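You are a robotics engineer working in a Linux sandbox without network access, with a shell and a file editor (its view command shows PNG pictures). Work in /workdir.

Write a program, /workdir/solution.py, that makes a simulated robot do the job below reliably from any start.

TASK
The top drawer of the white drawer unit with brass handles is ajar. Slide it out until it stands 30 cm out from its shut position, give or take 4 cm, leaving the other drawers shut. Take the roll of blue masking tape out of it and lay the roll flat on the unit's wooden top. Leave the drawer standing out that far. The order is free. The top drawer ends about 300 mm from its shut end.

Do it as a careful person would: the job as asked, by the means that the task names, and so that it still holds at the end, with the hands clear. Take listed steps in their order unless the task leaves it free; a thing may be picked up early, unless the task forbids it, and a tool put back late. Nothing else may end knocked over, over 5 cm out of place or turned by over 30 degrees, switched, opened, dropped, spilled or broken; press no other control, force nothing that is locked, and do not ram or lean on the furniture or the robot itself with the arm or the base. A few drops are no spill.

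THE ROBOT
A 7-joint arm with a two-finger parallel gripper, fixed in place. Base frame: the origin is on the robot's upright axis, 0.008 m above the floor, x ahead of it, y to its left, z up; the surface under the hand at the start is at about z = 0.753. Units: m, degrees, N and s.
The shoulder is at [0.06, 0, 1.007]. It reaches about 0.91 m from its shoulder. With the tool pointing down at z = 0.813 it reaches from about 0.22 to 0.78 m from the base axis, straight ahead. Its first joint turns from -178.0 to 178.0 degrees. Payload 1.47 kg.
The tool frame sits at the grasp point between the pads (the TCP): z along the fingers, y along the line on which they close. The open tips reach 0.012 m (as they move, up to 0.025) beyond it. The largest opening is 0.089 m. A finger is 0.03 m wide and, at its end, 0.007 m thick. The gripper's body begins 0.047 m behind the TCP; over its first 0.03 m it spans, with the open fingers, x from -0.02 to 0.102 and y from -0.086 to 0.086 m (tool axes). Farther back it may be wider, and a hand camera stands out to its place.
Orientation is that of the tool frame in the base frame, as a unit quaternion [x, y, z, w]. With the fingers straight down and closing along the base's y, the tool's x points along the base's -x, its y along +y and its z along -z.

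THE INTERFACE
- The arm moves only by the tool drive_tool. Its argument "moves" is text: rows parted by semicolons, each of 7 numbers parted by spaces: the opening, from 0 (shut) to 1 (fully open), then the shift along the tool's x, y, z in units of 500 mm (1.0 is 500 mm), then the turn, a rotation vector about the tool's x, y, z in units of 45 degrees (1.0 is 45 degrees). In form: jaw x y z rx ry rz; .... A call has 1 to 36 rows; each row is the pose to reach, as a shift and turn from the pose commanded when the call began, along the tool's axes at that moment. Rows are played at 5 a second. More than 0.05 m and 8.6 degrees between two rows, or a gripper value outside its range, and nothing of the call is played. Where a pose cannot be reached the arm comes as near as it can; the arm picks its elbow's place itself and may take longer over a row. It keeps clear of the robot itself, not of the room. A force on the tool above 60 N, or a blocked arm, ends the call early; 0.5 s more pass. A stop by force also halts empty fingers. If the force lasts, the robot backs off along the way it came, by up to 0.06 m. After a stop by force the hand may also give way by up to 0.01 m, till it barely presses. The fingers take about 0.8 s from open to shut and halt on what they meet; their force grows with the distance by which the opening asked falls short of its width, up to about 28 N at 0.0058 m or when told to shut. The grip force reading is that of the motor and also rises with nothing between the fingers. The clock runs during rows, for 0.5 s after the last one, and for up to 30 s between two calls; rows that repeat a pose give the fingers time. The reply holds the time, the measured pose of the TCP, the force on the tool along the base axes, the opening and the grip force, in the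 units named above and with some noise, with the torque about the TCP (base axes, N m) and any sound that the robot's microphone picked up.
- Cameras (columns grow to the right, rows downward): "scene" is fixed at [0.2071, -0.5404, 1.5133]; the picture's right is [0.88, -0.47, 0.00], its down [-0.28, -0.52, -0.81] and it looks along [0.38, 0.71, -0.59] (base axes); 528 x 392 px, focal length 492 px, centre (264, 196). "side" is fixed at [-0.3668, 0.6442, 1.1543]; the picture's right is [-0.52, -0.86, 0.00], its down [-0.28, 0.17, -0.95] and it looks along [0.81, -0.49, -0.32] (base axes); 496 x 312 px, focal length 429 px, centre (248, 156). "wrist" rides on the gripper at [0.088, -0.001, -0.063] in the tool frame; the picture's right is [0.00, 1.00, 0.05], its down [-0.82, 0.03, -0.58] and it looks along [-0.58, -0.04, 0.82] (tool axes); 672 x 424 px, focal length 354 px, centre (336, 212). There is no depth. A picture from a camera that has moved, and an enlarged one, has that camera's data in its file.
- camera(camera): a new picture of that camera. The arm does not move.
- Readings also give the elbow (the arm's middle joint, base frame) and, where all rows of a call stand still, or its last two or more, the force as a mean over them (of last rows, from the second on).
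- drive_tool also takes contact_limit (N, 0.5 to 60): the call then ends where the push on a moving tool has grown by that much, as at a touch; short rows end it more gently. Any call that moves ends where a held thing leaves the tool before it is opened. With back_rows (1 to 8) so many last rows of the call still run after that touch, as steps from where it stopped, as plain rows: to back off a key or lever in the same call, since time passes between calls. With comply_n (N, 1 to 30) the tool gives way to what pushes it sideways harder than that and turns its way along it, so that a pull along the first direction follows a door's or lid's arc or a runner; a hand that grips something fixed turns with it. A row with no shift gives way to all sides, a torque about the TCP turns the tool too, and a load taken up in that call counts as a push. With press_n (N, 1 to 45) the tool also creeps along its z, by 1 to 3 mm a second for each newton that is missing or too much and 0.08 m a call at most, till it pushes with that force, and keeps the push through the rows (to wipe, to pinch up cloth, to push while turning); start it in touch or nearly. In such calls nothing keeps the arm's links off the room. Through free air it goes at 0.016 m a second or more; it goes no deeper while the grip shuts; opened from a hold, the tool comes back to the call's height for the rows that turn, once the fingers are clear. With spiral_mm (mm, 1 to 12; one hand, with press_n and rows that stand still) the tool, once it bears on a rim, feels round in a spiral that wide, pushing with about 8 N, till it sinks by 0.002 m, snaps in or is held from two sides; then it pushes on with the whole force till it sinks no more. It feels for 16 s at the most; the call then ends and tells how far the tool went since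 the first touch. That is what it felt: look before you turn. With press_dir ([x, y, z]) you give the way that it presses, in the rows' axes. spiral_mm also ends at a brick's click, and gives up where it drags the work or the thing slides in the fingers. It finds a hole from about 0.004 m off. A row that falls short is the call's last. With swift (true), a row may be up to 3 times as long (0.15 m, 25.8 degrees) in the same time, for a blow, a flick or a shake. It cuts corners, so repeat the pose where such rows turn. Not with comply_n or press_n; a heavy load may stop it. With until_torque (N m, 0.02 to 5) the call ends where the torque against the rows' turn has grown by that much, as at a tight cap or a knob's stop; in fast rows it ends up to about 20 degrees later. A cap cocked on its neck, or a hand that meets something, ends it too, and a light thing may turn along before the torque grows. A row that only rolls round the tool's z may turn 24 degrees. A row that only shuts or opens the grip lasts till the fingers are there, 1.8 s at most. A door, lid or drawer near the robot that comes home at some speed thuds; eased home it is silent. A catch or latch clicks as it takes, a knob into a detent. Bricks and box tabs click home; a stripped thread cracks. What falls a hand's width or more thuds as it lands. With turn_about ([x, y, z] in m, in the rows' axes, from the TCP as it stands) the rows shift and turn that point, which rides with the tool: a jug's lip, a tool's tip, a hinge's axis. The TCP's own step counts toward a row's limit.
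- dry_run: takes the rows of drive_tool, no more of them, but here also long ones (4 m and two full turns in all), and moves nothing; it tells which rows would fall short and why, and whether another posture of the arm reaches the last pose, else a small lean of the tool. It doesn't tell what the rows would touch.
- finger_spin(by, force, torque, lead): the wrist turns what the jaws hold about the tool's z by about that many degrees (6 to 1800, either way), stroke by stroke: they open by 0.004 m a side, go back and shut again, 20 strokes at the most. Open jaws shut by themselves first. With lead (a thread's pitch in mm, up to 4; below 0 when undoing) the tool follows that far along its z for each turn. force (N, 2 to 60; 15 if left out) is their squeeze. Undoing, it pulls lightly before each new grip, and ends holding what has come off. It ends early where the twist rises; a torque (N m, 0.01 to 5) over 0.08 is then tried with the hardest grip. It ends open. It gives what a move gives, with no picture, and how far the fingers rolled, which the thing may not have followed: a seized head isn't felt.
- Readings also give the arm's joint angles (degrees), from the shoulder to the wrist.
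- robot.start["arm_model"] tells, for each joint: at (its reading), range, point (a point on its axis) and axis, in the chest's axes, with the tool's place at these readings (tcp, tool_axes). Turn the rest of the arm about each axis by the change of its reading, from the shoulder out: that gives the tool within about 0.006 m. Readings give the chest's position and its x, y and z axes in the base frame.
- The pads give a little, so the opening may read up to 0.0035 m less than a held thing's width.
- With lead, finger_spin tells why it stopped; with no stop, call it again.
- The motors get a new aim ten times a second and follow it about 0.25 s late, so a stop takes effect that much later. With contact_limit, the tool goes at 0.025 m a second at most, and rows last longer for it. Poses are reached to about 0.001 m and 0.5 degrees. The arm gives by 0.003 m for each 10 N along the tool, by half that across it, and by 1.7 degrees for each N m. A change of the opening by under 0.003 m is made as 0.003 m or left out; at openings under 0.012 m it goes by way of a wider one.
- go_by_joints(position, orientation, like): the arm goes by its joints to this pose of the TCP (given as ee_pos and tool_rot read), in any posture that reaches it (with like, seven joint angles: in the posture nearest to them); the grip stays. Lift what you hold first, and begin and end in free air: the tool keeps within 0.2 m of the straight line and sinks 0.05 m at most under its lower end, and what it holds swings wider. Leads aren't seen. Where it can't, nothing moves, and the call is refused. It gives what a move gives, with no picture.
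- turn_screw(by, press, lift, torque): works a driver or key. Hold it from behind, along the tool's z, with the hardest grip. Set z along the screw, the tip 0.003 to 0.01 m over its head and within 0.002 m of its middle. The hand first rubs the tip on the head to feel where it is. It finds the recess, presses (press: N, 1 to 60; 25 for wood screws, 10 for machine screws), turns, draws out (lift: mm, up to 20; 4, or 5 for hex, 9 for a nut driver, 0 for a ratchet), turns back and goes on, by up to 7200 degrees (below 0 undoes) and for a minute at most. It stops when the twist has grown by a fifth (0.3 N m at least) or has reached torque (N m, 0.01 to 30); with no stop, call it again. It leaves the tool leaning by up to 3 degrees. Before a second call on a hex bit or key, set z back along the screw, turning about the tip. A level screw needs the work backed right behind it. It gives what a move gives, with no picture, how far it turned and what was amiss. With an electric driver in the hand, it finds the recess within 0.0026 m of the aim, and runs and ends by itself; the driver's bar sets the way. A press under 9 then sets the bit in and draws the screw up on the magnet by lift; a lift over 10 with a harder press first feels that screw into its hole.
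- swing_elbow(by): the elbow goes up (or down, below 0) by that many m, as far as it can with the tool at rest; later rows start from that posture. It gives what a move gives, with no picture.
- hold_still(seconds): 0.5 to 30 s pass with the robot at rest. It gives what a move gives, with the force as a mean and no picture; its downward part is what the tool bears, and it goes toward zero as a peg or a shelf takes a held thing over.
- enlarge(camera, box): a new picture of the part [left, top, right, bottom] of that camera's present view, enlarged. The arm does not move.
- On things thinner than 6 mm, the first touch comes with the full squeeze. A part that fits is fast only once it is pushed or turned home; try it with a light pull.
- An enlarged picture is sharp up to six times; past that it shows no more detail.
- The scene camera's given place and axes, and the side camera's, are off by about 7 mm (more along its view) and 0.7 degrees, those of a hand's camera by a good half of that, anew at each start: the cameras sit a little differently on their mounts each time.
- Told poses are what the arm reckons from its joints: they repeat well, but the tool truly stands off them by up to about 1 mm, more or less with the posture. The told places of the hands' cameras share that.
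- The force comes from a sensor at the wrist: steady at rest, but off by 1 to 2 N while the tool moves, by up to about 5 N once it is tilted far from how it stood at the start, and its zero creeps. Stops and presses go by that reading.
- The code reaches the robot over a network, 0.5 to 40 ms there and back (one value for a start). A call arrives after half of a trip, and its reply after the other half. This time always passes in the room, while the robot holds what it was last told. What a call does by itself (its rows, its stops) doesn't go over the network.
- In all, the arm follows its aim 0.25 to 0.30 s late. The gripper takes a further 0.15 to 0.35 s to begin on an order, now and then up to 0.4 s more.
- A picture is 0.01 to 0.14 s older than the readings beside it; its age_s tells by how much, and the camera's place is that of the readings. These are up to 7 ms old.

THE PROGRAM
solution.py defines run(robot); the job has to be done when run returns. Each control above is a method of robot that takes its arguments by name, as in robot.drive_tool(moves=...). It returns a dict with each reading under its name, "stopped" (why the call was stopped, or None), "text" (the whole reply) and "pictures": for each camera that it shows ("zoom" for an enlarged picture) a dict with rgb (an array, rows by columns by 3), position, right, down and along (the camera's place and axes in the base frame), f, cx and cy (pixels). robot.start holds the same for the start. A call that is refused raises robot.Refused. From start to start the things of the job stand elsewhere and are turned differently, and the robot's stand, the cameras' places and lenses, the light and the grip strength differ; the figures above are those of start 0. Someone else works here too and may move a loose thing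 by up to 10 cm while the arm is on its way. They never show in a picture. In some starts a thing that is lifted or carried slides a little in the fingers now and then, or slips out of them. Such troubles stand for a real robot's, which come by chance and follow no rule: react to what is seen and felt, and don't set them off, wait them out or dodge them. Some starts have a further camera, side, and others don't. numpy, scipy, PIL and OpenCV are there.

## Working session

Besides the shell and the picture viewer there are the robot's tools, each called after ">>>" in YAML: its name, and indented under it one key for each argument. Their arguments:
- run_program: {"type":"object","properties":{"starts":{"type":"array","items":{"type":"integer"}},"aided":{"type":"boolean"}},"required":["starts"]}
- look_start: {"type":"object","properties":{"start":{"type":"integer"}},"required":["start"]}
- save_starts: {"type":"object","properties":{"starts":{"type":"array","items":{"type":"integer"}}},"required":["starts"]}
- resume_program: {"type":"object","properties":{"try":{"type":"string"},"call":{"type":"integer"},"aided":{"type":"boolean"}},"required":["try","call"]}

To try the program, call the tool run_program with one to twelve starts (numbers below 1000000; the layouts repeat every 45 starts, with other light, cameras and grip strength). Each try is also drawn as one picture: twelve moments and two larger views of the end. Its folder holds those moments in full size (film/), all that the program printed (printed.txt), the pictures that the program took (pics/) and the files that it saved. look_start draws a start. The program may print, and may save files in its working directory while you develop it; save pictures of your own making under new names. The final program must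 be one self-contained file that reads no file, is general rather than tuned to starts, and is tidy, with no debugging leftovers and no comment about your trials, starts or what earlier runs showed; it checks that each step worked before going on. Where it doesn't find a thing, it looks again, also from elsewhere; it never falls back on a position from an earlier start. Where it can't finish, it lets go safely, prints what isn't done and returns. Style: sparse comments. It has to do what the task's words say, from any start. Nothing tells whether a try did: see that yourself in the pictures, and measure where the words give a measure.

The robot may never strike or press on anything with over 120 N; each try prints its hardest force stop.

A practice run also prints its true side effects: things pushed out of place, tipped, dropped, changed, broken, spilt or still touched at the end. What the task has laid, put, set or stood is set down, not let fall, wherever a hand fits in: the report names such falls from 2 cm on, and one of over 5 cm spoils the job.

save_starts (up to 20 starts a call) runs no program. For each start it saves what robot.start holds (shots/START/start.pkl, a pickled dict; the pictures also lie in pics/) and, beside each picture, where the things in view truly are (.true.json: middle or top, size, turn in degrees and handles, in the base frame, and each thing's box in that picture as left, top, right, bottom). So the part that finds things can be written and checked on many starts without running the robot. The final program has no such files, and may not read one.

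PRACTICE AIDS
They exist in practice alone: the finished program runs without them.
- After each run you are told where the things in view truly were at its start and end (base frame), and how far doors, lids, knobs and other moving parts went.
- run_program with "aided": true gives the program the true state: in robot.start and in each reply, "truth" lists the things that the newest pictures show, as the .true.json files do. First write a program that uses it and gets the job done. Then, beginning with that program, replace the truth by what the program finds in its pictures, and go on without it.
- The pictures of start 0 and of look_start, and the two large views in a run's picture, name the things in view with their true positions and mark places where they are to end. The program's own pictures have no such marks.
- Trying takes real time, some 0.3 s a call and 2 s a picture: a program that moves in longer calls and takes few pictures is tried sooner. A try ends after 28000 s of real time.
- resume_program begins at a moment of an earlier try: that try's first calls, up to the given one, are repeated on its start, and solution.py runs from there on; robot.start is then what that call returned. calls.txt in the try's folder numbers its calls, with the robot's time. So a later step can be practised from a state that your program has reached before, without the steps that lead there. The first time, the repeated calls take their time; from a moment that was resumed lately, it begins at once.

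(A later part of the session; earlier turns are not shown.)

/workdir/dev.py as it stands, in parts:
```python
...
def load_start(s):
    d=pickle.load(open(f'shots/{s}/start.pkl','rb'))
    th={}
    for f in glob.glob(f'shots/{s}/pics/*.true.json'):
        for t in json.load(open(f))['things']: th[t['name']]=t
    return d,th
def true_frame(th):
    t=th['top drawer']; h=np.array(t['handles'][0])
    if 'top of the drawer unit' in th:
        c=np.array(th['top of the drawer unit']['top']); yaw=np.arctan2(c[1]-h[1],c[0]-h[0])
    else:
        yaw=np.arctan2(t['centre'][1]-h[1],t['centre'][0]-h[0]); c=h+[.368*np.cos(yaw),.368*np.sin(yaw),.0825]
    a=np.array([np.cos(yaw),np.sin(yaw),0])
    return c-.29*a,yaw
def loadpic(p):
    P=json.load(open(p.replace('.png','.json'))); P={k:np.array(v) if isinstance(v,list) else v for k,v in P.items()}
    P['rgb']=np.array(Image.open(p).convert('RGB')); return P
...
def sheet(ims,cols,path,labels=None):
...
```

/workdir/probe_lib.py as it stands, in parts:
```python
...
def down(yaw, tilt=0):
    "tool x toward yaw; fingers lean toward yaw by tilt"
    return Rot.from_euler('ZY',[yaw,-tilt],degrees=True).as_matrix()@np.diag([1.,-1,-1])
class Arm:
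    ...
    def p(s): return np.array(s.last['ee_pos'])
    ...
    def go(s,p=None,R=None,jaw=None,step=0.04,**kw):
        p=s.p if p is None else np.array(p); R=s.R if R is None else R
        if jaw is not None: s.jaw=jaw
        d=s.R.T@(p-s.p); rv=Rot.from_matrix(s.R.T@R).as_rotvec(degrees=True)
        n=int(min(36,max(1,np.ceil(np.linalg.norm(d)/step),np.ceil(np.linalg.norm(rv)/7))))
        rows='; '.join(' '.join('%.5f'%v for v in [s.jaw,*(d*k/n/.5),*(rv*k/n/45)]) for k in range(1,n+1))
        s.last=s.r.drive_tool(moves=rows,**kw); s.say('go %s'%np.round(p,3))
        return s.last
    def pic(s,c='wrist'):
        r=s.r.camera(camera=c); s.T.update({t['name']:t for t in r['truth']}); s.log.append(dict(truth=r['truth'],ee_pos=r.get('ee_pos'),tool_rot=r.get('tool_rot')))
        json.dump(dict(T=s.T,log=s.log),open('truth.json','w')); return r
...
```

>>> run_program:
  starts: [53,56,57,58,59,61,63,64,65]
  aided: true

```text
start 53: the program ran to its end; ended at 40 s after 23 calls; force stops 0; side effects: none; picture: runs/010_start53/film.png
truly, at the start (base frame, m): top drawer middle [0.643, 0.29, 0.675], slid to 0.06 (shut 0.0, open 0.475); top of the drawer unit top [0.775, 0.291, 0.769], turned -90.0 degrees
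truly, at the end (base frame, m): top drawer middle [0.371, 0.289, 0.675], slid to 0.3317 (shut 0.0, open 0.475); masking tape middle [0.475, 0.336, 0.676], turned -27.0 degrees; top of the drawer unit top [0.775, 0.291, 0.769], turned -90.0 degrees; pencil middle [0.311, 0.463, 0.667], turned 0.0 degrees; clothes peg's jaw middle [0.244, 0.207, 0.672], turned to -0.0 degrees (shut 0.0, open 14.0); ruler middle [0.371, 0.409, 0.664], turned 12.0 degrees; clothes peg middle [0.243, 0.213, 0.666], turned -85.0 degrees; clothes peg's jaw middle [0.273, 0.207, 0.672], turned to -0.0 degrees (shut 0.0, open 14.0); clothes peg middle [0.273, 0.213, 0.666], turned -94.0 degrees; clothes peg's jaw middle [0.304, 0.207, 0.672], turned to -0.0 degrees (shut 0.0, open 14.0); weighing cup middle [0.591, 0.389, 0.794], turned -93.0 degrees
truly, parts that move: top drawer slides from 0 (shut) to 475 (open) mm: 60 at the start, 60 to 331.9 on the way, 331.7 at the end; kitchen scale tare button slides from 0 (shut) to 2 (open) mm: -0 at the start, -0 to -0 on the way, -0 at the end; clothes peg's jaw turns from 0 (shut) to 14 (open) degrees: -0 at the start, -0 to -0 on the way, -0 at the end; clothes peg's jaw turns from 0 (shut) to 14 (open) degrees: -0 at the start, -0 to -0 on the way, -0 at the end; dial turns from 0 (shut) to 355 (open) degrees: 0 at the start, 0 to 0 on the way, 0 at the end; curing box lid turns from 0 (shut) to 105 (open) degrees: -0 at the start, -0 to -0 on the way, -0 at the end; turntable platter turns from 0 (shut) to 360 (open) degrees: 0 at the start, 0 to 0 on the way, 0 at the end; clothes peg's jaw turns from 0 (shut) to 14 (open) degrees: -0 at the start, -0 to -0 on the way, -0 at the end
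pred 0.32 got 0.33
tape (array([-0.01 ,  0.047, -0.093]), [0.118, 0.118, 0.026])

start 56: the program ran to its end; ended at 40 s after 23 calls; force stops 0; side effects: none; picture: runs/010_start56/film.png
truly, at the start (base frame, m): top drawer middle [0.704, 0.241, 0.681], slid to 0.06 (shut 0.0, open 0.475); top of the drawer unit top [0.836, 0.229, 0.775], turned -95.0 degrees; turntable switch middle [0.558, -0.163, 0.776], turned to -7.0 degrees (shut -7.0, open 7.0); turntable platter middle [0.665, -0.172, 0.792], turned to 0.0 degrees (shut 0.0, open 360.0); display turntable middle [0.661, -0.172, 0.772], turned -95.0 degrees; kitchen scale tare button middle [0.699, 0.061, 0.794], slid to -0.0 (shut 0.0, open 0.002); left turret hatch middle [0.686, -0.384, 0.825], turned to -0.0 degrees (shut 0.0, open 110.0); right turret hatch middle [0.669, -0.411, 0.825], turned to -0.0 degrees (shut 0.0, open 110.0); tank turret middle [0.681, -0.399, 0.814], turned to -0.0 degrees (shut 0.0, open 90.0); model tank middle [0.681, -0.4, 0.778], turned -33.0 degrees
truly, at the end (base frame, m): top drawer middle [0.39, 0.268, 0.681], slid to 0.3751 (shut 0.0, open 0.475); masking tape middle [0.546, 0.216, 0.682], turned 76.0 degrees; top of the drawer unit top [0.836, 0.229, 0.775], turned -95.0 degrees; pencil middle [0.38, 0.42, 0.673], turned -5.0 degrees; clothes peg's jaw middle [0.288, 0.17, 0.68], turned to -0.0 degrees (shut 0.0, open 14.0); clothes peg's jaw middle [0.317, 0.168, 0.68], turned to -0.0 degrees (shut 0.0, open 14.0); ruler middle [0.464, 0.34, 0.671], turned 24.0 degrees; clothes peg middle [0.288, 0.177, 0.672], turned -90.0 degrees; clothes peg middle [0.318, 0.174, 0.672], turned -99.0 degrees; clothes peg's jaw middle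 [0.348, 0.165, 0.68], turned to -0.0 degrees (shut 0.0, open 14.0)
truly, parts that move: top drawer slides from 0 (shut) to 475 (open) mm: 60 at the start, 60 to 375.1 on the way, 375.1 at the end; turntable switch turns from -7 (shut) to 7 (open) degrees: -7 at the start, -7 to -7 on the way, -7 at the end; turntable platter turns from 0 (shut) to 360 (open) degrees: 0 at the start, 0 to 0 on the way, 0 at the end; kitchen scale tare button slides from 0 (shut) to 2 (open) mm: -0 at the start, -0 to -0 on the way, -0 at the end; left turret hatch turns from 0 (shut) to 110 (open) degrees: -0 at the start, -0 to -0 on the way, -0 at the end; right turret hatch turns from 0 (shut) to 110 (open) degrees: -0 at the start, -0 to -0 on the way, -0 at the end; tank turret turns from 0 (shut) to 90 (open) degrees: -0 at the start, -0 to -0 on the way, -0 at the end; dial turns from 0 (shut) to 355 (open) degrees: 0 at the start, 0 to 0 on the way, 0 at the end
pred 0.362 got 0.374
tape (array([ 0.002, -0.038, -0.093]), [0.117, 0.117, 0.026])

start 57: the program ran to its end; ended at 41 s after 23 calls; force stops 0; side effects: none; picture: runs/010_start57/film.png
truly, at the start (base frame, m): top drawer middle [0.625, -0.292, 0.678], slid to 0.06 (shut 0.0, open 0.475); top of the drawer unit top [0.712, -0.392, 0.771], turned -139.0 degrees; kitchen scale tare button middle [0.456, -0.255, 0.79], slid to -0.0 (shut 0.0, open 0.002); weighing cup middle [0.651, -0.19, 0.796], turned -176.0 degrees; kitchen scale middle [0.52, -0.335, 0.78], turned -174.0 degrees; clothes peg's jaw middle [0.445, -0.245, 0.676], turned to -0.0 degrees (shut 0.0, open 14.0); clothes peg middle [0.45, -0.24, 0.669], turned -134.0 degrees; clothes peg's jaw middle [0.464, -0.267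, 0.676], turned to -0.0 degrees (shut 0.0, open 14.0); model grit tub lid middle [0.757, -0.248, 0.826], turned -165.0 degrees; clothes peg middle [0.469, -0.263, 0.669], turned -143.0 degrees; model grit tub middle [0.758, -0.251, 0.799], turned -165.0 degrees; pencil middle [0.685, -0.131, 0.669], turned -49.0 degrees; ruler middle [0.687, -0.215, 0.667], turned -45.0 degrees
truly, at the end (base frame, m): top drawer middle [0.467, -0.107, 0.678], slid to 0.3026 (shut 0.0, open 0.475); masking tape middle [0.455, -0.179, 0.677], turned 6.0 degrees; top of the drawer unit top [0.712, -0.392, 0.771], turned -139.0 degrees; pencil middle [0.527, 0.054, 0.669], turned -49.0 degrees; ruler middle [0.529, -0.031, 0.667], turned -45.0 degrees; clothes peg's jaw middle [0.287, -0.061, 0.676], turned to -0.0 degrees (shut 0.0, open 14.0); clothes peg's jaw middle [0.306, -0.083, 0.676], turned to -0.0 degrees (shut 0.0, open 14.0); clothes peg middle [0.292, -0.056, 0.669], turned -134.0 degrees; clothes peg middle [0.311, -0.079, 0.669], turned -143.0 degrees; clothes peg's jaw middle [0.326, -0.107, 0.676], turned to -0.0 degrees (shut 0.0, open 14.0); kitchen scale tare button middle [0.456, -0.255, 0.79], slid to -0.0 (shut 0.0, open 0.002); weighing cup middle [0.651, -0.19, 0.796], turned -176.0 degrees
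truly, parts that move: top drawer slides from 0 (shut) to 475 (open) mm: 60 at the start, 60 to 302.8 on the way, 302.6 at the end; kitchen scale tare button slides from 0 (shut) to 2 (open) mm: -0 at the start, -0 to -0 on the way, -0 at the end; clothes peg's jaw turns from 0 (shut) to 14 (open) degrees: -0 at the start, -0 to -0 on the way, -0 at the end; clothes peg's jaw turns from 0 (shut) to 14 (open) degrees: -0 at the start, -0 to -0 on the way, -0 at the end; clothes peg's jaw turns from 0 (shut) to 14 (open) degrees: -0 at the start, -0 to -0 on the way, -0 at the end; dial turns from 0 (shut) to 355 (open) degrees: 0 at the start, 0 to 0 on the way, 0 at the end; curing box lid turns from 0 (shut) to 105 (open) degrees: -0 at the start, -0 to -0 on the way, -0 at the end; turntable platter turns from 0 (shut) to 360 (open) degrees: 0 at the start, 0 to 0 on the way, 0 at the end
pred 0.28 got 0.301
tape (array([-0.039, -0.056, -0.094]), [0.106, 0.106, 0.024])

start 58: the program ran to its end; ended at 39 s after 23 calls; force stops 0; side effects: none; picture: runs/010_start58/film.png
truly, at the start (base frame, m): top drawer middle [0.62, -0.29, 0.692], slid to 0.06 (shut 0.0, open 0.475); top of the drawer unit top [0.71, -0.388, 0.785], turned -137.0 degrees; weighing cup middle [0.694, -0.146, 0.81], turned -127.0 degrees; pencil middle [0.71, -0.128, 0.683], turned -47.0 degrees
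truly, at the end (base frame, m): top drawer middle [0.468, -0.125, 0.692], slid to 0.2851 (shut 0.0, open 0.475); masking tape middle [0.474, -0.185, 0.691], turned -52.0 degrees; top of the drawer unit top [0.71, -0.388, 0.785], turned -137.0 degrees; pencil middle [0.557, 0.037, 0.683], turned -47.0 degrees; clothes peg's jaw middle [0.322, -0.086, 0.689], turned to -0.0 degrees (shut 0.0, open 14.0); clothes peg middle [0.326, -0.081, 0.683], turned -132.0 degrees; clothes peg's jaw middle [0.342, -0.107, 0.689], turned to -0.0 degrees (shut 0.0, open 14.0); clothes peg middle [0.347, -0.103, 0.683], turned -141.0 degrees; clothes peg's jaw middle [0.363, -0.13, 0.689], turned to -0.0 degrees (shut 0.0, open 14.0); ruler middle [0.566, -0.051, 0.681], turned -45.0 degrees; weighing cup middle [0.694, -0.146, 0.81], turned -127.0 degrees
truly, parts that move: top drawer slides from 0 (shut) to 475 (open) mm: 60 at the start, 60 to 285.3 on the way, 285.1 at the end; kitchen scale tare button slides from 0 (shut) to 2 (open) mm: -0 at the start, -0 to -0 on the way, -0 at the end; clothes peg's jaw turns from 0 (shut) to 14 (open) degrees: -0 at the start, -0 to -0 on the way, -0 at the end; clothes peg's jaw turns from 0 (shut) to 14 (open) degrees: -0 at the start, -0 to -0 on the way, -0 at the end; dial turns from 0 (shut) to 355 (open) degrees: 0 at the start, 0 to 0 on the way, 0 at the end; curing box lid turns from 0 (shut) to 105 (open) degrees: -0 at the start, -0 to -0 on the way, -0 at the end; turntable platter turns from 0 (shut) to 360 (open) degrees: 0 at the start, 0 to 0 on the way, 0 at the end; clothes peg's jaw turns from 0 (shut) to 14 (open) degrees: -0 at the start, -0 to -0 on the way, -0 at the end
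pred 0.284 got 0.28400000000000003
tape (array([-0.019, -0.036, -0.094]), [0.104, 0.104, 0.023])

start 59: the program ran to its end; ended at 41 s after 23 calls; force stops 0; side effects: none; picture: runs/010_start59/film.png
truly, at the start (base frame, m): top drawer middle [0.69, 0.288, 0.681], slid to 0.06 (shut 0.0, open 0.475); top of the drawer unit top [0.823, 0.296, 0.774], turned -86.0 degrees; kitchen scale tare button middle [0.646, 0.077, 0.793], slid to -0.0 (shut 0.0, open 0.002); clothes peg's jaw middle [0.568, 0.2, 0.678], turned to -0.0 degrees (shut 0.0, open 14.0); clothes peg middle [0.567, 0.206, 0.671], turned -81.0 degrees; clothes peg's jaw middle [0.597, 0.202, 0.678], turned to -0.0 degrees (shut 0.0, open 14.0); clothes peg middle [0.597, 0.208, 0.671], turned -90.0 degrees; kitchen scale middle [0.724, 0.143, 0.783], turned -82.0 degrees; turntable switch middle [0.607, -0.134, 0.775], turned to -7.0 degrees (shut -7.0, open 7.0); weighing cup middle [0.648, 0.37, 0.799], turned -46.0 degrees
truly, at the end (base frame, m): top drawer middle [0.396, 0.268, 0.681], slid to 0.3543 (shut 0.0, open 0.475); top of the drawer unit top [0.823, 0.296, 0.774], turned -86.0 degrees; pencil middle [0.327, 0.441, 0.672], turned 4.0 degrees; ruler middle [0.367, 0.367, 0.67], turned -10.0 degrees; clothes peg's jaw middle [0.274, 0.181, 0.678], turned to -0.0 degrees (shut 0.0, open 14.0); clothes peg's jaw middle [0.303, 0.183, 0.678], turned to -0.0 degrees (shut 0.0, open 14.0); clothes peg middle [0.273, 0.187, 0.671], turned -81.0 degrees; clothes peg middle [0.303, 0.189, 0.671], turned -90.0 degrees; clothes peg's jaw middle [0.334, 0.185, 0.678], turned to -0.0 degrees (shut 0.0, open 14.0); clothes peg middle [0.333, 0.191, 0.671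], turned -78.0 degrees
truly, parts that move: top drawer slides from 0 (shut) to 475 (open) mm: 60 at the start, 60 to 354.7 on the way, 354.3 at the end; kitchen scale tare button slides from 0 (shut) to 2 (open) mm: -0 at the start, -0 to -0 on the way, -0 at the end; clothes peg's jaw turns from 0 (shut) to 14 (open) degrees: -0 at the start, -0 to -0 on the way, -0 at the end; clothes peg's jaw turns from 0 (shut) to 14 (open) degrees: -0 at the start, -0 to -0 on the way, -0 at the end; turntable switch turns from -7 (shut) to 7 (open) degrees: -7 at the start, -7 to -7 on the way, -7 at the end; clothes peg's jaw turns from 0 (shut) to 14 (open) degrees: -0 at the start, -0 to -0 on the way, -0 at the end; dial turns from 0 (shut) to 355 (open) degrees: 0 at the start, 0 to 0 on the way, 0 at the end; curing box lid turns from 0 (shut) to 105 (open) degrees: -0 at the start, -0 to -0 on the way, -0 at the end
pred 0.338 got 0.35400000000000004
tape (array([-0.121, -0.029, -0.092]), [0.118, 0.118, 0.026])

start 61: the program ran to its end; ended at 42 s after 23 calls; force stops 0; side effects: none; picture: runs/010_start61/film.png
truly, at the start (base frame, m): top drawer middle [0.714, 0.217, 0.689], slid to 0.06 (shut 0.0, open 0.475); top of the drawer unit top [0.846, 0.207, 0.782], turned -94.0 degrees
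truly, at the end (base frame, m): top drawer middle [0.398, 0.241, 0.689], slid to 0.3764 (shut 0.0, open 0.475); masking tape middle [0.567, 0.191, 0.69], turned 28.0 degrees; top of the drawer unit top [0.846, 0.207, 0.782], turned -94.0 degrees; pencil middle [0.497, 0.387, 0.681], turned -9.0 degrees; clothes peg's jaw middle [0.391, 0.135, 0.687], turned to -0.0 degrees (shut 0.0, open 14.0); clothes peg's jaw middle [0.419, 0.132, 0.687], turned to -0.0 degrees (shut 0.0, open 14.0); ruler middle [0.528, 0.31, 0.678], turned -15.0 degrees; clothes peg's jaw middle [0.451, 0.13, 0.687], turned to -0.0 degrees (shut 0.0, open 14.0)
truly, parts that move: top drawer slides from 0 (shut) to 475 (open) mm: 60 at the start, 60 to 376.7 on the way, 376.4 at the end; kitchen scale tare button slides from 0 (shut) to 2 (open) mm: -0 at the start, -0 to -0 on the way, -0 at the end; dial turns from 0 (shut) to 355 (open) degrees: 0 at the start, 0 to 0 on the way, 0 at the end; curing box lid turns from 0 (shut) to 105 (open) degrees: -0 at the start, -0 to -0 on the way, -0 at the end; turntable platter turns from 0 (shut) to 360 (open) degrees: 0 at the start, 0 to 0 on the way, 0 at the end; clothes peg's jaw turns from 0 (shut) to 14 (open) degrees: -0 at the start, -0 to -0 on the way, -0 at the end; clothes peg's jaw turns from 0 (shut) to 14 (open) degrees: -0 at the start, -0 to -0 on the way, -0 at the end; clothes peg's jaw turns from 0 (shut) to 14 (open) degrees: -0 at the start, -0 to -0 on the way, -0 at the end
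pred 0.356 got 0.376
tape (array([ 0.013, -0.037, -0.092]), [0.117, 0.117, 0.026])

start 63: the program ran to its end; ended at 40 s after 23 calls; force stops 0; side effects: none; picture: runs/010_start63/film.png
truly, at the start (base frame, m): top drawer middle [0.678, 0.201, 0.685], slid to 0.06 (shut 0.0, open 0.475); top of the drawer unit top [0.81, 0.186, 0.779], turned -97.0 degrees; kitchen scale tare button middle [0.561, 0.05, 0.798], slid to -0.0 (shut 0.0, open 0.002); kitchen scale middle [0.631, 0.124, 0.788], turned -76.0 degrees; turntable switch middle [0.52, -0.198, 0.78], turned to -7.0 degrees (shut -7.0, open 7.0); weighing cup middle [0.631, 0.394, 0.804], turned -138.0 degrees; model grit tub lid middle [0.737, 0.334, 0.833], turned -149.0 degrees; model grit tub middle [0.738, 0.331, 0.806], turned -149.0 degrees; turntable platter middle [0.627, -0.211, 0.796], turned to 0.0 degrees (shut 0.0, open 360.0); display turntable middle [0.623, -0.21, 0.776], turned -97.0 degrees
truly, at the end (base frame, m): top drawer middle [0.396, 0.234, 0.685], slid to 0.3437 (shut 0.0, open 0.475); masking tape middle [0.468, 0.131, 0.686], turned -122.0 degrees; top of the drawer unit top [0.81, 0.186, 0.779], turned -97.0 degrees; pencil middle [0.391, 0.386, 0.677], turned -7.0 degrees; clothes peg's jaw middle [0.292, 0.139, 0.683], turned to -0.0 degrees (shut 0.0, open 14.0); clothes peg's jaw middle [0.321, 0.136, 0.683], turned to -0.0 degrees (shut 0.0, open 14.0); ruler middle [0.463, 0.295, 0.674], turned 3.0 degrees; clothes peg's jaw middle [0.352, 0.132, 0.683], turned to -0.0 degrees (shut 0.0, open 14.0); weighing cup middle [0.631, 0.394, 0.804], turned -138.0 degrees
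truly, parts that move: top drawer slides from 0 (shut) to 475 (open) mm: 60 at the start, 60 to 343.8 on the way, 343.7 at the end; kitchen scale tare button slides from 0 (shut) to 2 (open) mm: -0 at the start, -0 to -0 on the way, -0 at the end; turntable switch turns from -7 (shut) to 7 (open) degrees: -7 at the start, -7 to -7 on the way, -7 at the end; turntable platter turns from 0 (shut) to 360 (open) degrees: 0 at the start, 0 to 0 on the way, 0 at the end; dial turns from 0 (shut) to 355 (open) degrees: 0 at the start, 0 to 0 on the way, 0 at the end; curing box lid turns from 0 (shut) to 105 (open) degrees: -0 at the start, -0 to -0 on the way, -0 at the end; clothes peg's jaw turns from 0 (shut) to 14 (open) degrees: -0 at the start, -0 to -0 on the way, -0 at the end; clothes peg's jaw turns from 0 (shut) to 14 (open) degrees: -0 at the start, -0 to -0 on the way, -0 at the end
pred 0.332 got 0.343
tape (array([-0.043, -0.095, -0.093]), [0.113, 0.113, 0.025])

start 64: the program ran to its end; ended at 42 s after 23 calls; force stops 0; side effects: none; picture: runs/010_start64/film.png
truly, at the start (base frame, m): top drawer middle [0.677, -0.328, 0.691], slid to 0.06 (shut 0.0, open 0.475); top of the drawer unit top [0.765, -0.427, 0.785], turned -138.0 degrees; kitchen scale tare button middle [0.53, -0.41, 0.804], slid to -0.0 (shut 0.0, open 0.002); turntable switch middle [0.294, -0.522, 0.786], turned to -7.0 degrees (shut -7.0, open 7.0); turntable platter middle [0.365, -0.603, 0.802], turned to 0.0 degrees (shut 0.0, open 360.0); display turntable middle [0.363, -0.6, 0.782], turned -138.0 degrees; kitchen scale middle [0.632, -0.405, 0.794], turned -120.0 degrees
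truly, at the end (base frame, m): top drawer middle [0.468, -0.093, 0.691], slid to 0.3743 (shut 0.0, open 0.475); masking tape middle [0.589, -0.25, 0.692], turned -153.0 degrees; top of the drawer unit top [0.765, -0.427, 0.785], turned -138.0 degrees; pencil middle [0.629, -0.045, 0.683], turned -43.0 degrees; clothes peg's jaw middle [0.383, -0.159, 0.689], turned to -0.0 degrees (shut 0.0, open 14.0); clothes peg's jaw middle [0.402, -0.18, 0.689], turned to -0.0 degrees (shut 0.0, open 14.0); ruler middle [0.621, -0.117, 0.68], turned -41.0 degrees; clothes peg's jaw middle [0.423, -0.204, 0.689], turned to -0.0 degrees (shut 0.0, open 14.0)
truly, parts that move: top drawer slides from 0 (shut) to 475 (open) mm: 60 at the start, 60 to 374.7 on the way, 374.3 at the end; kitchen scale tare button slides from 0 (shut) to 2 (open) mm: -0 at the start, -0 to -0 on the way, -0 at the end; turntable switch turns from -7 (shut) to 7 (open) degrees: -7 at the start, -7 to -7 on the way, -7 at the end; turntable platter turns from 0 (shut) to 360 (open) degrees: 0 at the start, 0 to 0 on the way, 0 at the end; dial turns from 0 (shut) to 355 (open) degrees: 0 at the start, 0 to 0 on the way, 0 at the end; curing box lid turns from 0 (shut) to 105 (open) degrees: -0 at the start, -0 to -0 on the way, -0 at the end; clothes peg's jaw turns from 0 (shut) to 14 (open) degrees: -0 at the start, -0 to -0 on the way, -0 at the end; clothes peg's jaw turns from 0 (shut) to 14 (open) degrees: -0 at the start, -0 to -0 on the way, -0 at the end
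pred 0.352 got 0.373
tape (array([ 0.041, -0.013, -0.093]), [0.12, 0.12, 0.027])

start 65: the program ran to its end; ended at 43 s after 23 calls; force stops 0; side effects: none; picture: runs/010_start65/film.png
truly, at the start (base frame, m): top drawer middle [0.664, 0.213, 0.682], slid to 0.06 (shut 0.0, open 0.475); top of the drawer unit top [0.797, 0.208, 0.776], turned -92.0 degrees; kitchen scale tare button middle [0.522, 0.109, 0.795], slid to -0.0 (shut 0.0, open 0.002); kitchen scale middle [0.623, 0.097, 0.785], turned -129.0 degrees; turntable switch middle [0.539, -0.197, 0.777], turned to -7.0 degrees (shut -7.0, open 7.0); turntable platter middle [0.646, -0.201, 0.793], turned to 0.0 degrees (shut 0.0, open 360.0); display turntable middle [0.642, -0.201, 0.773], turned -92.0 degrees; weighing cup middle [0.668, 0.365, 0.801], turned -130.0 degrees
truly, at the end (base frame, m): top drawer middle [0.401, 0.223, 0.682], slid to 0.3235 (shut 0.0, open 0.475); masking tape middle [0.523, 0.102, 0.683], turned 171.0 degrees; top of the drawer unit top [0.797, 0.208, 0.776], turned -92.0 degrees; pencil middle [0.408, 0.373, 0.674], turned -2.0 degrees; clothes peg's jaw middle [0.329, 0.12, 0.68], turned to -0.0 degrees (shut 0.0, open 14.0); clothes peg middle [0.329, 0.126, 0.673], turned -87.0 degrees; clothes peg's jaw middle [0.358, 0.119, 0.68], turned to -0.0 degrees (shut 0.0, open 14.0); ruler middle [0.461, 0.299, 0.672], turned -12.0 degrees; clothes peg's jaw middle [0.389, 0.117, 0.68], turned to -0.0 degrees (shut 0.0, open 14.0); clothes peg middle [0.389, 0.123, 0.673], turned -84.0 degrees; kitchen scale tare button middle [0.522, 0.109, 0.795], slid to -0.0 (shut 0.0, open 0.002)
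truly, parts that move: top drawer slides from 0 (shut) to 475 (open) mm: 60 at the start, 60 to 323.7 on the way, 323.5 at the end; kitchen scale tare button slides from 0 (shut) to 2 (open) mm: -0 at the start, -0 to -0 on the way, -0 at the end; turntable switch turns from -7 (shut) to 7 (open) degrees: -7 at the start, -7 to -7 on the way, -7 at the end; turntable platter turns from 0 (shut) to 360 (open) degrees: 0 at the start, 0 to 0 on the way, 0 at the end; dial turns from 0 (shut) to 355 (open) degrees: 0 at the start, 0 to 0 on the way, 0 at the end; curing box lid turns from 0 (shut) to 105 (open) degrees: -0 at the start, -0 to -0 on the way, -0 at the end; second drawer slides from 0 (shut) to 475 (open) mm: 0 at the start, 0 to 0 on the way, 0 at the end; third drawer slides from 0 (shut) to 475 (open) mm: 0 at the start, 0 to 0 on the way, 0 at the end
pred 0.306 got 0.323
tape (array([ 0.02 , -0.116, -0.093]), [0.116, 0.116, 0.026])
```

```bash
cd /workdir
cat >> dev.py <<'E'
def runs(pats=('008_*','010_*')):
    for r in sorted(sum([glob.glob('runs/'+p) for p in pats],[])):
        s=int(r.split('start')[1]); J=json.load(open(r+'/truth.json'))
        d,th=load_start(s%45); O,yaw=true_frame(th); c,n=np.cos(yaw),np.sin(yaw); M=np.array([[c,n,0],[-n,c,0],[0,0,1]])
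        yield r,s,J,O,yaw,M
E
cat > t7.py <<'E'
from dev import *
X,Y=np.meshgrid(np.arange(0,.57,.002),np.arange(-.235,.235,.002),indexing='ij')
for r,s,J,O,yaw,M in runs():
    T=J['T']; D=np.full(X.shape,1.)
    if s in(45,48): print([(k,T[k]['size'],np.round(np.array(T[k]['foot_top_z'])-O[2],3)) for k in ('ruler','pencil','clothes peg')])
    for k in ['weighing cup','kitchen scale','model grit tub lid','teaspoon','waste water jar','water bottle','kitchen timer']:
        if k not in T: 
            q={'waste water jar':(.48,.02,.04),'water bottle':(.47,.15,.032),'kitchen timer':(.48,-.12,.031)}[k]; D=np.minimum(D,np.hypot(X-q[0],Y-q[1])-q[2]); continue
        t=T[k]; p=M@(t['centre']-O); a=np.radians(t['yaw'])-yaw
        if k in('kitchen scale','teaspoon'):
            u=abs((X-p[0])*np.cos(a)+(Y-p[1])*np.sin(a))-t['size'][0]/2+.012; v=abs(-(X-p[0])*np.sin(a)+(Y-p[1])*np.cos(a))-t['size'][1]/2+.012
            d=np.hypot(u.clip(0),v.clip(0))-.012
        else: d=np.hypot(X-p[0],Y-p[1])-t['size'][0]/2
        D=np.minimum(D,d)
    S=M@([.06,0,0]-O); R=T.get('masking tape',{'size':[.116]})['size'][0]/2
    E=np.minimum(X,.235-abs(Y)); dist=np.hypot(X-S[0],Y-S[1]); o=f'{s} R{R:.3f}'
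    for over,reach in ((0,.77),(0,.83),(0,.87),(0,.9),(.015,.77),(.015,.87),(.025,.77)):
        c=np.where((dist<reach)&(E>=R-over),D-R,-1); i=np.unravel_index(c.argmax(),c.shape)
        o+=f' | {c[i]*1000:3.0f} ({X[i]:.2f},{Y[i]:5.2f})'
    print(o)
E
python3 t7.py
```

```text
[('ruler', [0.317, 0.035, 0.003], array([-0.106, -0.103])), ('pencil', [0.18, 0.008, 0.008], array([-0.106, -0.098])), ('clothes peg', [0.075, 0.009, 0.006], array([-0.106, -0.1  ]))]
45 R0.058 |   6 (0.21, 0.10) |  33 (0.37,-0.18) |  33 (0.37,-0.18) |  33 (0.37,-0.18) |  14 (0.04,-0.19) |  40 (0.37,-0.19) |  28 (0.03,-0.20)
[('ruler', [0.33, 0.036, 0.003], array([-0.105, -0.102])), ('pencil', [0.171, 0.008, 0.008], array([-0.105, -0.098])), ('clothes peg', [0.077, 0.01, 0.006], array([-0.105, -0.099]))]
48 R0.058 |   8 (0.33,-0.18) |  32 (0.37,-0.18) |  32 (0.37,-0.18) |  32 (0.37,-0.18) |  24 (0.04, 0.19) |  43 (0.37,-0.19) |  38 (0.03, 0.20)
49 R0.059 |  13 (0.16, 0.05) |  13 (0.16, 0.05) |  15 (0.39, 0.09) |  20 (0.36, 0.18) |  19 (0.20, 0.19) |  19 (0.20, 0.19) |  25 (0.20, 0.20)
50 R0.054 |  51 (0.32,-0.18) |  51 (0.32,-0.18) |  51 (0.32,-0.18) |  51 (0.32,-0.18) |  61 (0.33,-0.19) |  61 (0.33,-0.19) |  68 (0.33,-0.20)
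52 R0.052 |  37 (0.19, 0.18) |  37 (0.19, 0.18) |  37 (0.19, 0.18) |  37 (0.19, 0.18) |  53 (0.04, 0.20) |  53 (0.04, 0.20) |  67 (0.03, 0.21)
54 R0.058 |  38 (0.26,-0.18) |  38 (0.26,-0.18) |  38 (0.26,-0.18) |  38 (0.26,-0.18) |  48 (0.25,-0.19) |  48 (0.25,-0.19) |  56 (0.25,-0.20)
55 R0.060 |  25 (0.23, 0.05) |  44 (0.34,-0.17) |  47 (0.35,-0.17) |  47 (0.35,-0.17) |  25 (0.23, 0.05) |  59 (0.35,-0.19) |  25 (0.23, 0.05)
62 R0.059 |  13 (0.23,-0.17) |  17 (0.27, 0.06) |  33 (0.30, 0.05) |  38 (0.34, 0.06) |  23 (0.23,-0.19) |  33 (0.30, 0.05) |  30 (0.23,-0.20)
53 R0.059 |   8 (0.06, 0.01) |  23 (0.38,-0.17) |  26 (0.31, 0.18) |  45 (0.34, 0.18) |  20 (0.04, 0.00) |  32 (0.38,-0.19) |  29 (0.03, 0.20)
56 R0.059 |  17 (0.06, 0.18) |  42 (0.34,-0.17) |  42 (0.34,-0.17) |  42 (0.34,-0.17) |  39 (0.04, 0.19) |  54 (0.34,-0.19) |  53 (0.03, 0.20)
57 R0.053 |  47 (0.29, 0.01) |  47 (0.34, 0.07) |  51 (0.35, 0.08) |  51 (0.35, 0.08) |  47 (0.29, 0.01) |  51 (0.35, 0.08) |  49 (0.03, 0.21)
58 R0.052 |  32 (0.22, 0.18) |  32 (0.22, 0.18) |  37 (0.34, 0.18) |  42 (0.35, 0.18) |  36 (0.22, 0.19) |  48 (0.33, 0.20) |  40 (0.25,-0.21)
59 R0.059 |  13 (0.20, 0.01) |  13 (0.20, 0.01) |  23 (0.38,-0.17) |  25 (0.38,-0.17) |  34 (0.04, 0.19) |  34 (0.04, 0.19) |  48 (0.03, 0.20)
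61 R0.059 |  29 (0.06, 0.02) |  29 (0.06, 0.02) |  29 (0.06, 0.02) |  29 (0.06, 0.02) |  39 (0.04, 0.02) |  39 (0.04, 0.02) |  52 (0.03,-0.20)
63 R0.057 |  24 (0.06, 0.07) |  56 (0.33, 0.05) |  56 (0.33, 0.05) |  56 (0.33, 0.05) |  29 (0.04, 0.07) |  56 (0.33, 0.05) |  33 (0.03, 0.07)
64 R0.060 |  12 (0.06, 0.04) |  12 (0.06, 0.04) |  13 (0.37,-0.17) |  23 (0.38,-0.17) |  19 (0.05, 0.04) |  23 (0.37,-0.19) |  24 (0.04, 0.05)
65 R0.058 |  44 (0.26, 0.01) |  44 (0.26, 0.01) |  44 (0.26, 0.01) |  44 (0.26, 0.01) |  44 (0.26, 0.01) |  44 (0.26, 0.01) |  44 (0.26, 0.01)
```

```bash
cd /workdir
cat probe_lib.py - > solution.py <<'E'
def run(robot):
    A=Arm(robot); W,yaw=true_frame(A.T)
    U=lambda p: np.round([(np.array(p)-W(0,0,0))@(W(*e)-W(0,0,0)) for e in np.eye(3)],4)
    say=A.say; A.say=lambda w:0
    A.go(R=A.R@Rot.from_euler('z',-A.last['joint angles'][6],degrees=True).as_matrix())
    G=down(yaw+90)
    A.go(W(-.046,.06,.12),G,jaw=.5)
    A.go(W(-.046,.06,.03),G,jaw=.5)
    A.go(W(-.046,.06,-.018),G,contact_limit=6)
    r=A.go(jaw=0)
    r=A.go(W(-.286,.06,-.018),G,step=.012)
    A.go(jaw=.5)
    A.go(A.p+[0,0,.08],G)
    A.say=say
    A.go(W(-.16,.0,.06),down(yaw+170,-25),jaw=1); A.pic()
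    c=U(A.T['masking tape']['centre']); t=A.T['ruler']; m=U(t['centre']); psi=t['yaw']-yaw; L=t['size'][0]
    e=lambda a:np.array([np.cos(np.radians(a)),np.sin(np.radians(a)),0]); Z=np.array([0,0,1.])
    g=m-e(psi)*(L/2-.018); g[2]=-.105; L-=.018
    A.go(W(g[0],g[1],.06),down(yaw+psi),jaw=.56)
    A.go(W(*g+Z*.04))
    A.go(W(*g+Z*.015),contact_limit=3,step=.002); print('floor',U(A.p))
    A.go(A.p+Z*.0015); home=A.p,A.R
    A.go(jaw=0); A.pic()
    A.go(A.p+Z*.035,step=.01); A.pic(); print(A.T['ruler'])
    def pose(tip,a,beta):
        R=down(yaw+a,-beta); return W(*tip)-R@[L,0,.0235],R
    tip=g+e(psi)*L
    A.go(*pose([min(tip[0],.1),tip[1],-.068],psi,15),step=.015)
    A.go(*pose([c[0]+.01,c[1],-.068],0,14),step=.015); A.pic()
    A.go(*pose([c[0]+.01,c[1],-.097],0,22),step=.004); A.pic(); A.pic('side');print(A.T['ruler'])
    A.go(*pose([-.01,c[1],-.097],0,22),step=.006); A.pic(); A.pic('side');print(A.T['ruler'],U(A.T['masking tape']['centre']))
    A.go(*pose([0.0,c[1],-.068],0,16),step=.01)
    A.go(*pose([min(tip[0],.1),tip[1],-.068],psi,15),step=.015)
    A.go(home[0]+Z*.02,home[1],step=.015)
    A.go(home[0]-Z*.003,home[1],step=.003,contact_limit=3)
    A.go(jaw=.56); A.go(A.p+Z*.14)
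    A.go(W(-.14,.03,.15),down(yaw+90,15),jaw=.5); A.pic()
    t=A.T['masking tape']; c=U(t['centre']); print(c,U(A.T['ruler']['centre']),m)
    R=down(yaw,50); p=W(c[0],c[1]+.41*t['size'][0],-.105+.003+.024*np.cos(.873)+.015*np.sin(.873))
    A.go(p-R[:,2]*.09+Z*.08,R)
    A.go(p-R[:,2]*.07,R); A.pic()
    A.go(p-R[:,2]*.003,R,contact_limit=4); A.pic('side')
    A.go(jaw=0)
    A.go(p-R[:,2]*.11,R,step=.01); A.pic()
    A.go(A.p+Z*.1,R,step=.01); A.pic(); print(A.T['masking tape'])
    A.go(W(.36,-.17+.045,.08),R,step=.02); A.pic(); print(A.T['masking tape'])
    A.go(W(.36,-.17+.045,.01),R,step=.004,contact_limit=3); A.pic('side')
    A.go(jaw=.4); A.go(A.p+Z*.1); A.pic()
E
```

```text
(no output)
```

>>> run_program:
  starts: [3]
  aided: true

```text
start 3: the program ran to its end; ended at 86 s after 52 calls; force stops 1, the hardest at 60 N; side effects: none; picture: runs/011_start3/film.png
truly, at the start (base frame, m): top drawer middle [0.616, 0.349, 0.692], slid to 0.06 (shut 0.0, open 0.475); top of the drawer unit top [0.749, 0.359, 0.785], turned -86.0 degrees
truly, at the end (base frame, m): top drawer middle [0.376, 0.33, 0.692], slid to 0.3008 (shut 0.0, open 0.475); dial middle [0.948, 0.254, 0.833], turned to 0.0 degrees (shut 0.0, open 355.0); teaspoon middle [0.797, 0.337, 0.793], turned -60.0 degrees; kitchen timer middle [0.948, 0.254, 0.803], turned -86.0 degrees; waste water jar middle [0.937, 0.394, 0.84], turned -86.0 degrees; kitchen scale middle [0.654, 0.291, 0.794], turned -69.0 degrees; kitchen scale tare button middle [0.593, 0.208, 0.804], slid to -0.0 (shut 0.0, open 0.002); curing box lid middle [0.9, -0.015, 0.865], turned to -0.0 degrees (shut 0.0, open 105.0); UV curing box plug middle [1.06, 0.072, 0.907], turned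 -86.0 degrees; UV curing box middle [0.903, -0.015, 0.815], turned -86.0 degrees; UV curing box cord middle [1.025, 0.053, 0.799]; water bottle middle [0.917, 0.523, 0.892], turned -86.0 degrees; model grit tub middle [0.678, 0.478, 0.813], turned -39.0 degrees; lid middle [0.917, 0.523, 0.995], turned -86.0 degrees; UV key middle [0.836, -0.07, 0.807], slid to -0.0 (shut 0.0, open 0.002); weighing cup middle [0.568, 0.443, 0.811], turned -67.0 degrees
truly, parts that move: top drawer slides from 0 (shut) to 475 (open) mm: 60 at the start, 60 to 300.8 on the way, 300.8 at the end; kitchen scale tare button slides from 0 (shut) to 2 (open) mm: -0 at the start, -0 to -0 on the way, -0 at the end; clothes peg's jaw turns from 0 (shut) to 14 (open) degrees: -0 at the start, -0 to -0 on the way, -0 at the end; second drawer slides from 0 (shut) to 475 (open) mm: 0 at the start, 0 to 0 on the way, 0 at the end; third drawer slides from 0 (shut) to 475 (open) mm: 0 at the start, 0 to 0 on the way, 0 at the end; clothes peg's jaw turns from 0 (shut) to 14 (open) degrees: -0 at the start, -0 to -0 on the way, -0 at the end; clothes peg's jaw turns from 0 (shut) to 14 (open) degrees: -0 at the start, -0 to -0 on the way, -0 at the end; clothes peg's jaw turns from 0 (shut) to 14 (open) degrees: -0 at the start, -0 to -0 on the way, -0 at the end
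35] 62.9 [0.318, 0.3564, 0.9342] F [0.0, 0.4, 0.1] g 0.044 0.1 [61.1, -10.6, -10.7, 137.4, 12.9, 42.9, -52.8] elb 1.3041 None []
[ 0.1395 -0.0146 -0.093 ] [-0.061  0.119 -0.104] [-0.031   0.1047 -0.104 ]
go [0.528 0.371 0.848] 66.4 [0.5285, 0.3711, 0.8479] F [0.2, 0.2, 0.4] g 0.044 0.1 [66.5, 23.9, -25.6, 119.2, -92.0, 21.1, 126.5] elb 1.256 None []
go [0.543 0.372 0.755] 67.5 [0.5401, 0.375, 0.8178] F [-1.8, 1.3, 0.7] g 0.044 0.1 [65.3, 30.0, -24.8, 115.5, -97.7, 20.9, 134.5] elb 1.2371 stopped in row 3: the force on the tool passed its limit at 60 N (the readings are from after the stop); the commanded pose is now the measured one []
go [0.594 0.376 0.712] 68.5 [0.5421, 0.3747, 0.8172] F [-0.1, 1.7, 1.4] g 0.044 0.1 [64.9, 30.3, -24.7, 115.1, -97.8, 20.7, 134.6] elb 1.2359 stopped in row 1: the force on the tool changed by as much as was asked; the commanded pose now lies on the row's line, as far along as the tool got []
go [0.542 0.375 0.817] 69.9 [0.5421, 0.3743, 0.8173] F [-0.2, 0.2, 0.2] g 0.0 23.2 [64.9, 30.2, -24.7, 115.2, -97.8, 20.8, 134.6] elb 1.2359 None []
go [0.513 0.37  0.781] 72.0 [0.5356, 0.3734, 0.8122] F [-0.3, 0.2, 1.7] g 0.0 22.9 [65.7, 30.3, -23.5, 116.8, -107.1, 24.9, 145.8] elb 1.2359 stopped in row 5: the arm was blocked (hand on something outside); the commanded pose is now the measured one []
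go [0.536 0.373 0.912] 74.6 [0.5368, 0.3736, 0.9112] F [-0.1, 0.2, 0.4] g 0.0 23.0 [63.1, 16.2, -22.0, 119.5, -80.3, 23.9, 110.3] elb 1.275 None []
{'name': 'masking tape', 'centre': [0.6, 0.333, 0.692], 'size': [0.106, 0.106, 0.024], 'yaw': -80.0, 'tilt': 0, 'foot_top_z': [0.68, 0.703]}
go [0.828 0.24  0.865] 79.3 [0.8281, 0.2399, 0.8644] F [0.0, 0.2, 0.2] g 0.0 22.2 [18.2, 52.9, -4.7, 74.2, -54.8, 6.9, 64.6] elb 1.1421 None []
{'name': 'masking tape', 'centre': [0.6, 0.333, 0.692], 'size': [0.106, 0.106, 0.024], 'yaw': -80.0, 'tilt': 0, 'foot_top_z': [0.68, 0.703]}
go [0.828 0.24  0.795] 82.9 [0.8277, 0.2402, 0.8137] F [-0.4, 0.3, 0.9] g 0.0 22.3 [21.8, 59.2, -11.5, 71.3, -56.2, 2.4, 71.2] elb 1.1127 stopped in row 15: the force on the tool changed by as much as was asked; the commanded pose now lies on the row's line, as far along as the tool got []
go [0.828 0.24  0.814] 84.3 [0.8277, 0.2403, 0.8138] F [0.0, 0.6, 1.0] g 0.0361 0.1 [21.8, 59.2, -11.6, 71.4, -56.2, 2.3, 71.2] elb 1.1127 None []
go [0.828 0.24  0.914] 85.6 [0.8274, 0.2401, 0.9136] F [0.0, 0.2, 0.3] g 0.0361 0.2 [15.8, 47.7, 0.2, 75.8, -50.4, 11.2, 57.3] elb 1.1658 None []
```

```bash
cd /workdir; head -28 runs/011_start3/printed.txt | cut -c1-215; cat > t8.py <<'E'
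from dev import *
import sys
fs=sorted(glob.glob(f'runs/{sys.argv[1]}/pics/*_wrist.png'))[int(sys.argv[2]):int(sys.argv[3])]
sheet([cv2.resize(loadpic(f)['rgb'],(448,283),interpolation=cv2.INTER_AREA) for f in fs],3,'pics/w.png',[os.path.basename(f) for f in fs])
E
python3 t8.py 011_start3 1 7
```

```text
go [0.3   0.325 0.845] 22.1 [0.3009, 0.3248, 0.8452] F [0.0, 0.0, 0.1] g 0.0888 0.1 [61.8, -4.6, -0.9, 147.7, -44.0, 34.2, -77.2] elb 1.303 None []
go [0.274 0.431 0.845] 27.8 [0.2742, 0.4314, 0.8453] F [-0.1, -0.1, -0.1] g 0.0501 0.1 [69.8, 12.1, -6.4, 123.5, 2.2, 44.9, 58.9] elb 1.283 None []
go [0.274 0.431 0.72 ] 29.3 [0.2742, 0.432, 0.7196] F [0.2, 0.2, 0.1] g 0.0501 0.0 [70.2, 28.8, -6.2, 124.9, 7.1, 27.1, 55.3] elb 1.239 None []
go [0.274 0.431 0.695] 32.1 [0.2745, 0.4325, 0.7036] F [-0.3, -0.8, 1.7] g 0.0501 0.1 [69.7, 31.3, -5.6, 124.4, 7.5, 25.0, 55.0] elb 1.23 stopped in row 11: the force on the tool changed by as much as was asked; the
floor [-0.1775  0.1094 -0.0814]
go [0.274 0.432 0.705] 32.9 [0.2748, 0.4313, 0.7044] F [0.1, 0.0, 0.0] g 0.0501 0.1 [69.7, 31.0, -5.7, 124.6, 7.4, 25.1, 55.0] elb 1.2311 None []
go [0.275 0.431 0.704] 34.7 [0.2746, 0.4323, 0.7051] F [-0.1, 0.1, 0.0] g 0.0361 27.1 [69.7, 31.0, -5.6, 124.6, 7.5, 25.0, 54.9] elb 1.2311 None []
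go [0.275 0.432 0.74 ] 36.3 [0.274, 0.4313, 0.7401] F [-0.1, 0.1, -0.2] g 0.0361 27.5 [70.3, 25.6, -6.5, 125.5, 6.3, 29.5, 55.8] elb 1.2491 None []
{'name': 'ruler', 'centre': [0.42, 0.439, 0.716], 'size': [0.33, 0.036, 0.003], 'yaw': 3.0, 'tilt': 0, 'foot_top_z': [0.714, 0.717]}
go [0.257 0.43  0.82 ] 38.0 [0.2564, 0.4299, 0.82] F [-0.1, 0.2, -0.3] g 0.0 2.1 [62.4, 18.0, -1.8, 119.0, 16.2, 52.2, 46.9] elb 1.2688 stopped in row 6: the held thing left the tool; the commanded pose is now the m
go [0.314 0.311 0.815] 40.4 [0.3138, 0.3111, 0.8151] F [-0.1, 0.0, 0.0] g 0.0 20.2 [53.3, 8.8, -6.8, 132.6, 13.6, 49.9, 32.4] elb 1.2891 None []
go [0.33  0.312 0.827] 42.2 [0.3305, 0.3122, 0.8264] F [0.1, 0.0, 0.1] g 0.0 19.9 [49.6, 14.3, -7.4, 122.8, 17.2, 62.1, 26.9] elb 1.2782 None []
{'name': 'ruler', 'centre': [0.391, 0.433, 0.681], 'size': [0.33, 0.036, 0.003], 'yaw': 8.0, 'tilt': 0, 'foot_top_z': [0.68, 0.683]}
go [0.171 0.3   0.827] 49.0 [0.1722, 0.3006, 0.8264] F [0.0, 0.1, 0.1] g 0.0 20.0 [57.3, -4.4, 1.8, 147.1, 22.9, 52.9, 38.1] elb 1.3031 None []
{'name': 'ruler', 'centre': [0.391, 0.433, 0.681], 'size': [0.33, 0.036, 0.003], 'yaw': 8.0, 'tilt': 0, 'foot_top_z': [0.68, 0.683]} [ 0.1395 -0.0146 -0.093 ]
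go [0.168 0.3   0.826] 50.0 [0.1684, 0.2994, 0.8259] F [-0.1, 0.1, -0.1] g 0.0 19.7 [58.4, -8.2, 4.3, 151.1, 19.4, 47.3, 43.6] elb 1.3041 None []
go [0.257 0.43  0.82 ] 52.7 [0.2575, 0.43, 0.8199] F [-0.2, 0.2, 0.2] g 0.0 19.9 [60.0, 18.5, 0.5, 118.2, 15.4, 53.0, 47.1] elb 1.2681 None []
go [0.275 0.431 0.724] 54.6 [0.2744, 0.4312, 0.7246] F [0.0, 0.2, 0.1] g 0.0 20.5 [67.8, 27.7, -4.0, 125.3, 4.1, 27.4, 57.7] elb 1.2421 None []
go [0.275 0.431 0.701] 56.8 [0.2744, 0.4315, 0.7076] F [-0.2, -0.4, 1.8] g 0.0 22.0 [67.5, 30.4, -3.6, 124.8, 4.4, 25.1, 57.4] elb 1.2331 stopped in row 8: the force on the tool changed by as much as was asked; the 
go [0.274 0.432 0.708] 58.2 [0.2745, 0.4318, 0.7073] F [-0.1, 0.2, 0.1] g 0.0493 0.0 [67.5, 30.5, -3.6, 124.8, 4.4, 25.0, 57.4] elb 1.2331 None []
go [0.274 0.432 0.847] 59.5 [0.2752, 0.4305, 0.8478] F [-0.1, 0.4, 0.4] g 0.0493 0.1 [68.0, 11.5, -4.7, 123.8, 1.4, 44.8, 59.4] elb 1.2839 None []
go [0.318 0.356 0.935] 62.9 [0.318, 0.3564, 0.9342] F [0.0, 0.4, 0.1] g 0.044 0.1 [61.1, -10.6, -10.7, 137.4, 12.9, 42.9, -52.8] elb 1.3041 None []
[ 0.1395 -0.0146 -0.093 ] [-0.061  0.119 -0.104] [-0.031   0.1047 -0.104 ]
go [0.528 0.371 0.848] 66.4 [0.5285, 0.3711, 0.8479] F [0.2, 0.2, 0.4] g 0.044 0.1 [66.5, 23.9, -25.6, 119.2, -92.0, 21.1, 126.5] elb 1.256 None []
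go [0.543 0.372 0.755] 67.5 [0.5401, 0.375, 0.8178] F [-1.8, 1.3, 0.7] g 0.044 0.1 [65.3, 30.0, -24.8, 115.5, -97.7, 20.9, 134.5] elb 1.2371 stopped in row 3: the force on the tool passed its limit at 60 N (the read
go [0.594 0.376 0.712] 68.5 [0.5421, 0.3747, 0.8172] F [-0.1, 1.7, 1.4] g 0.044 0.1 [64.9, 30.3, -24.7, 115.1, -97.8, 20.7, 134.6] elb 1.2359 stopped in row 1: the force on the tool changed by as much as was asked; 
go [0.542 0.375 0.817] 69.9 [0.5421, 0.3743, 0.8173] F [-0.2, 0.2, 0.2] g 0.0 23.2 [64.9, 30.2, -24.7, 115.2, -97.8, 20.8, 134.6] elb 1.2359 None []
go [0.513 0.37  0.781] 72.0 [0.5356, 0.3734, 0.8122] F [-0.3, 0.2, 1.7] g 0.0 22.9 [65.7, 30.3, -23.5, 116.8, -107.1, 24.9, 145.8] elb 1.2359 stopped in row 5: the arm was blocked (hand on something outside); the co
```

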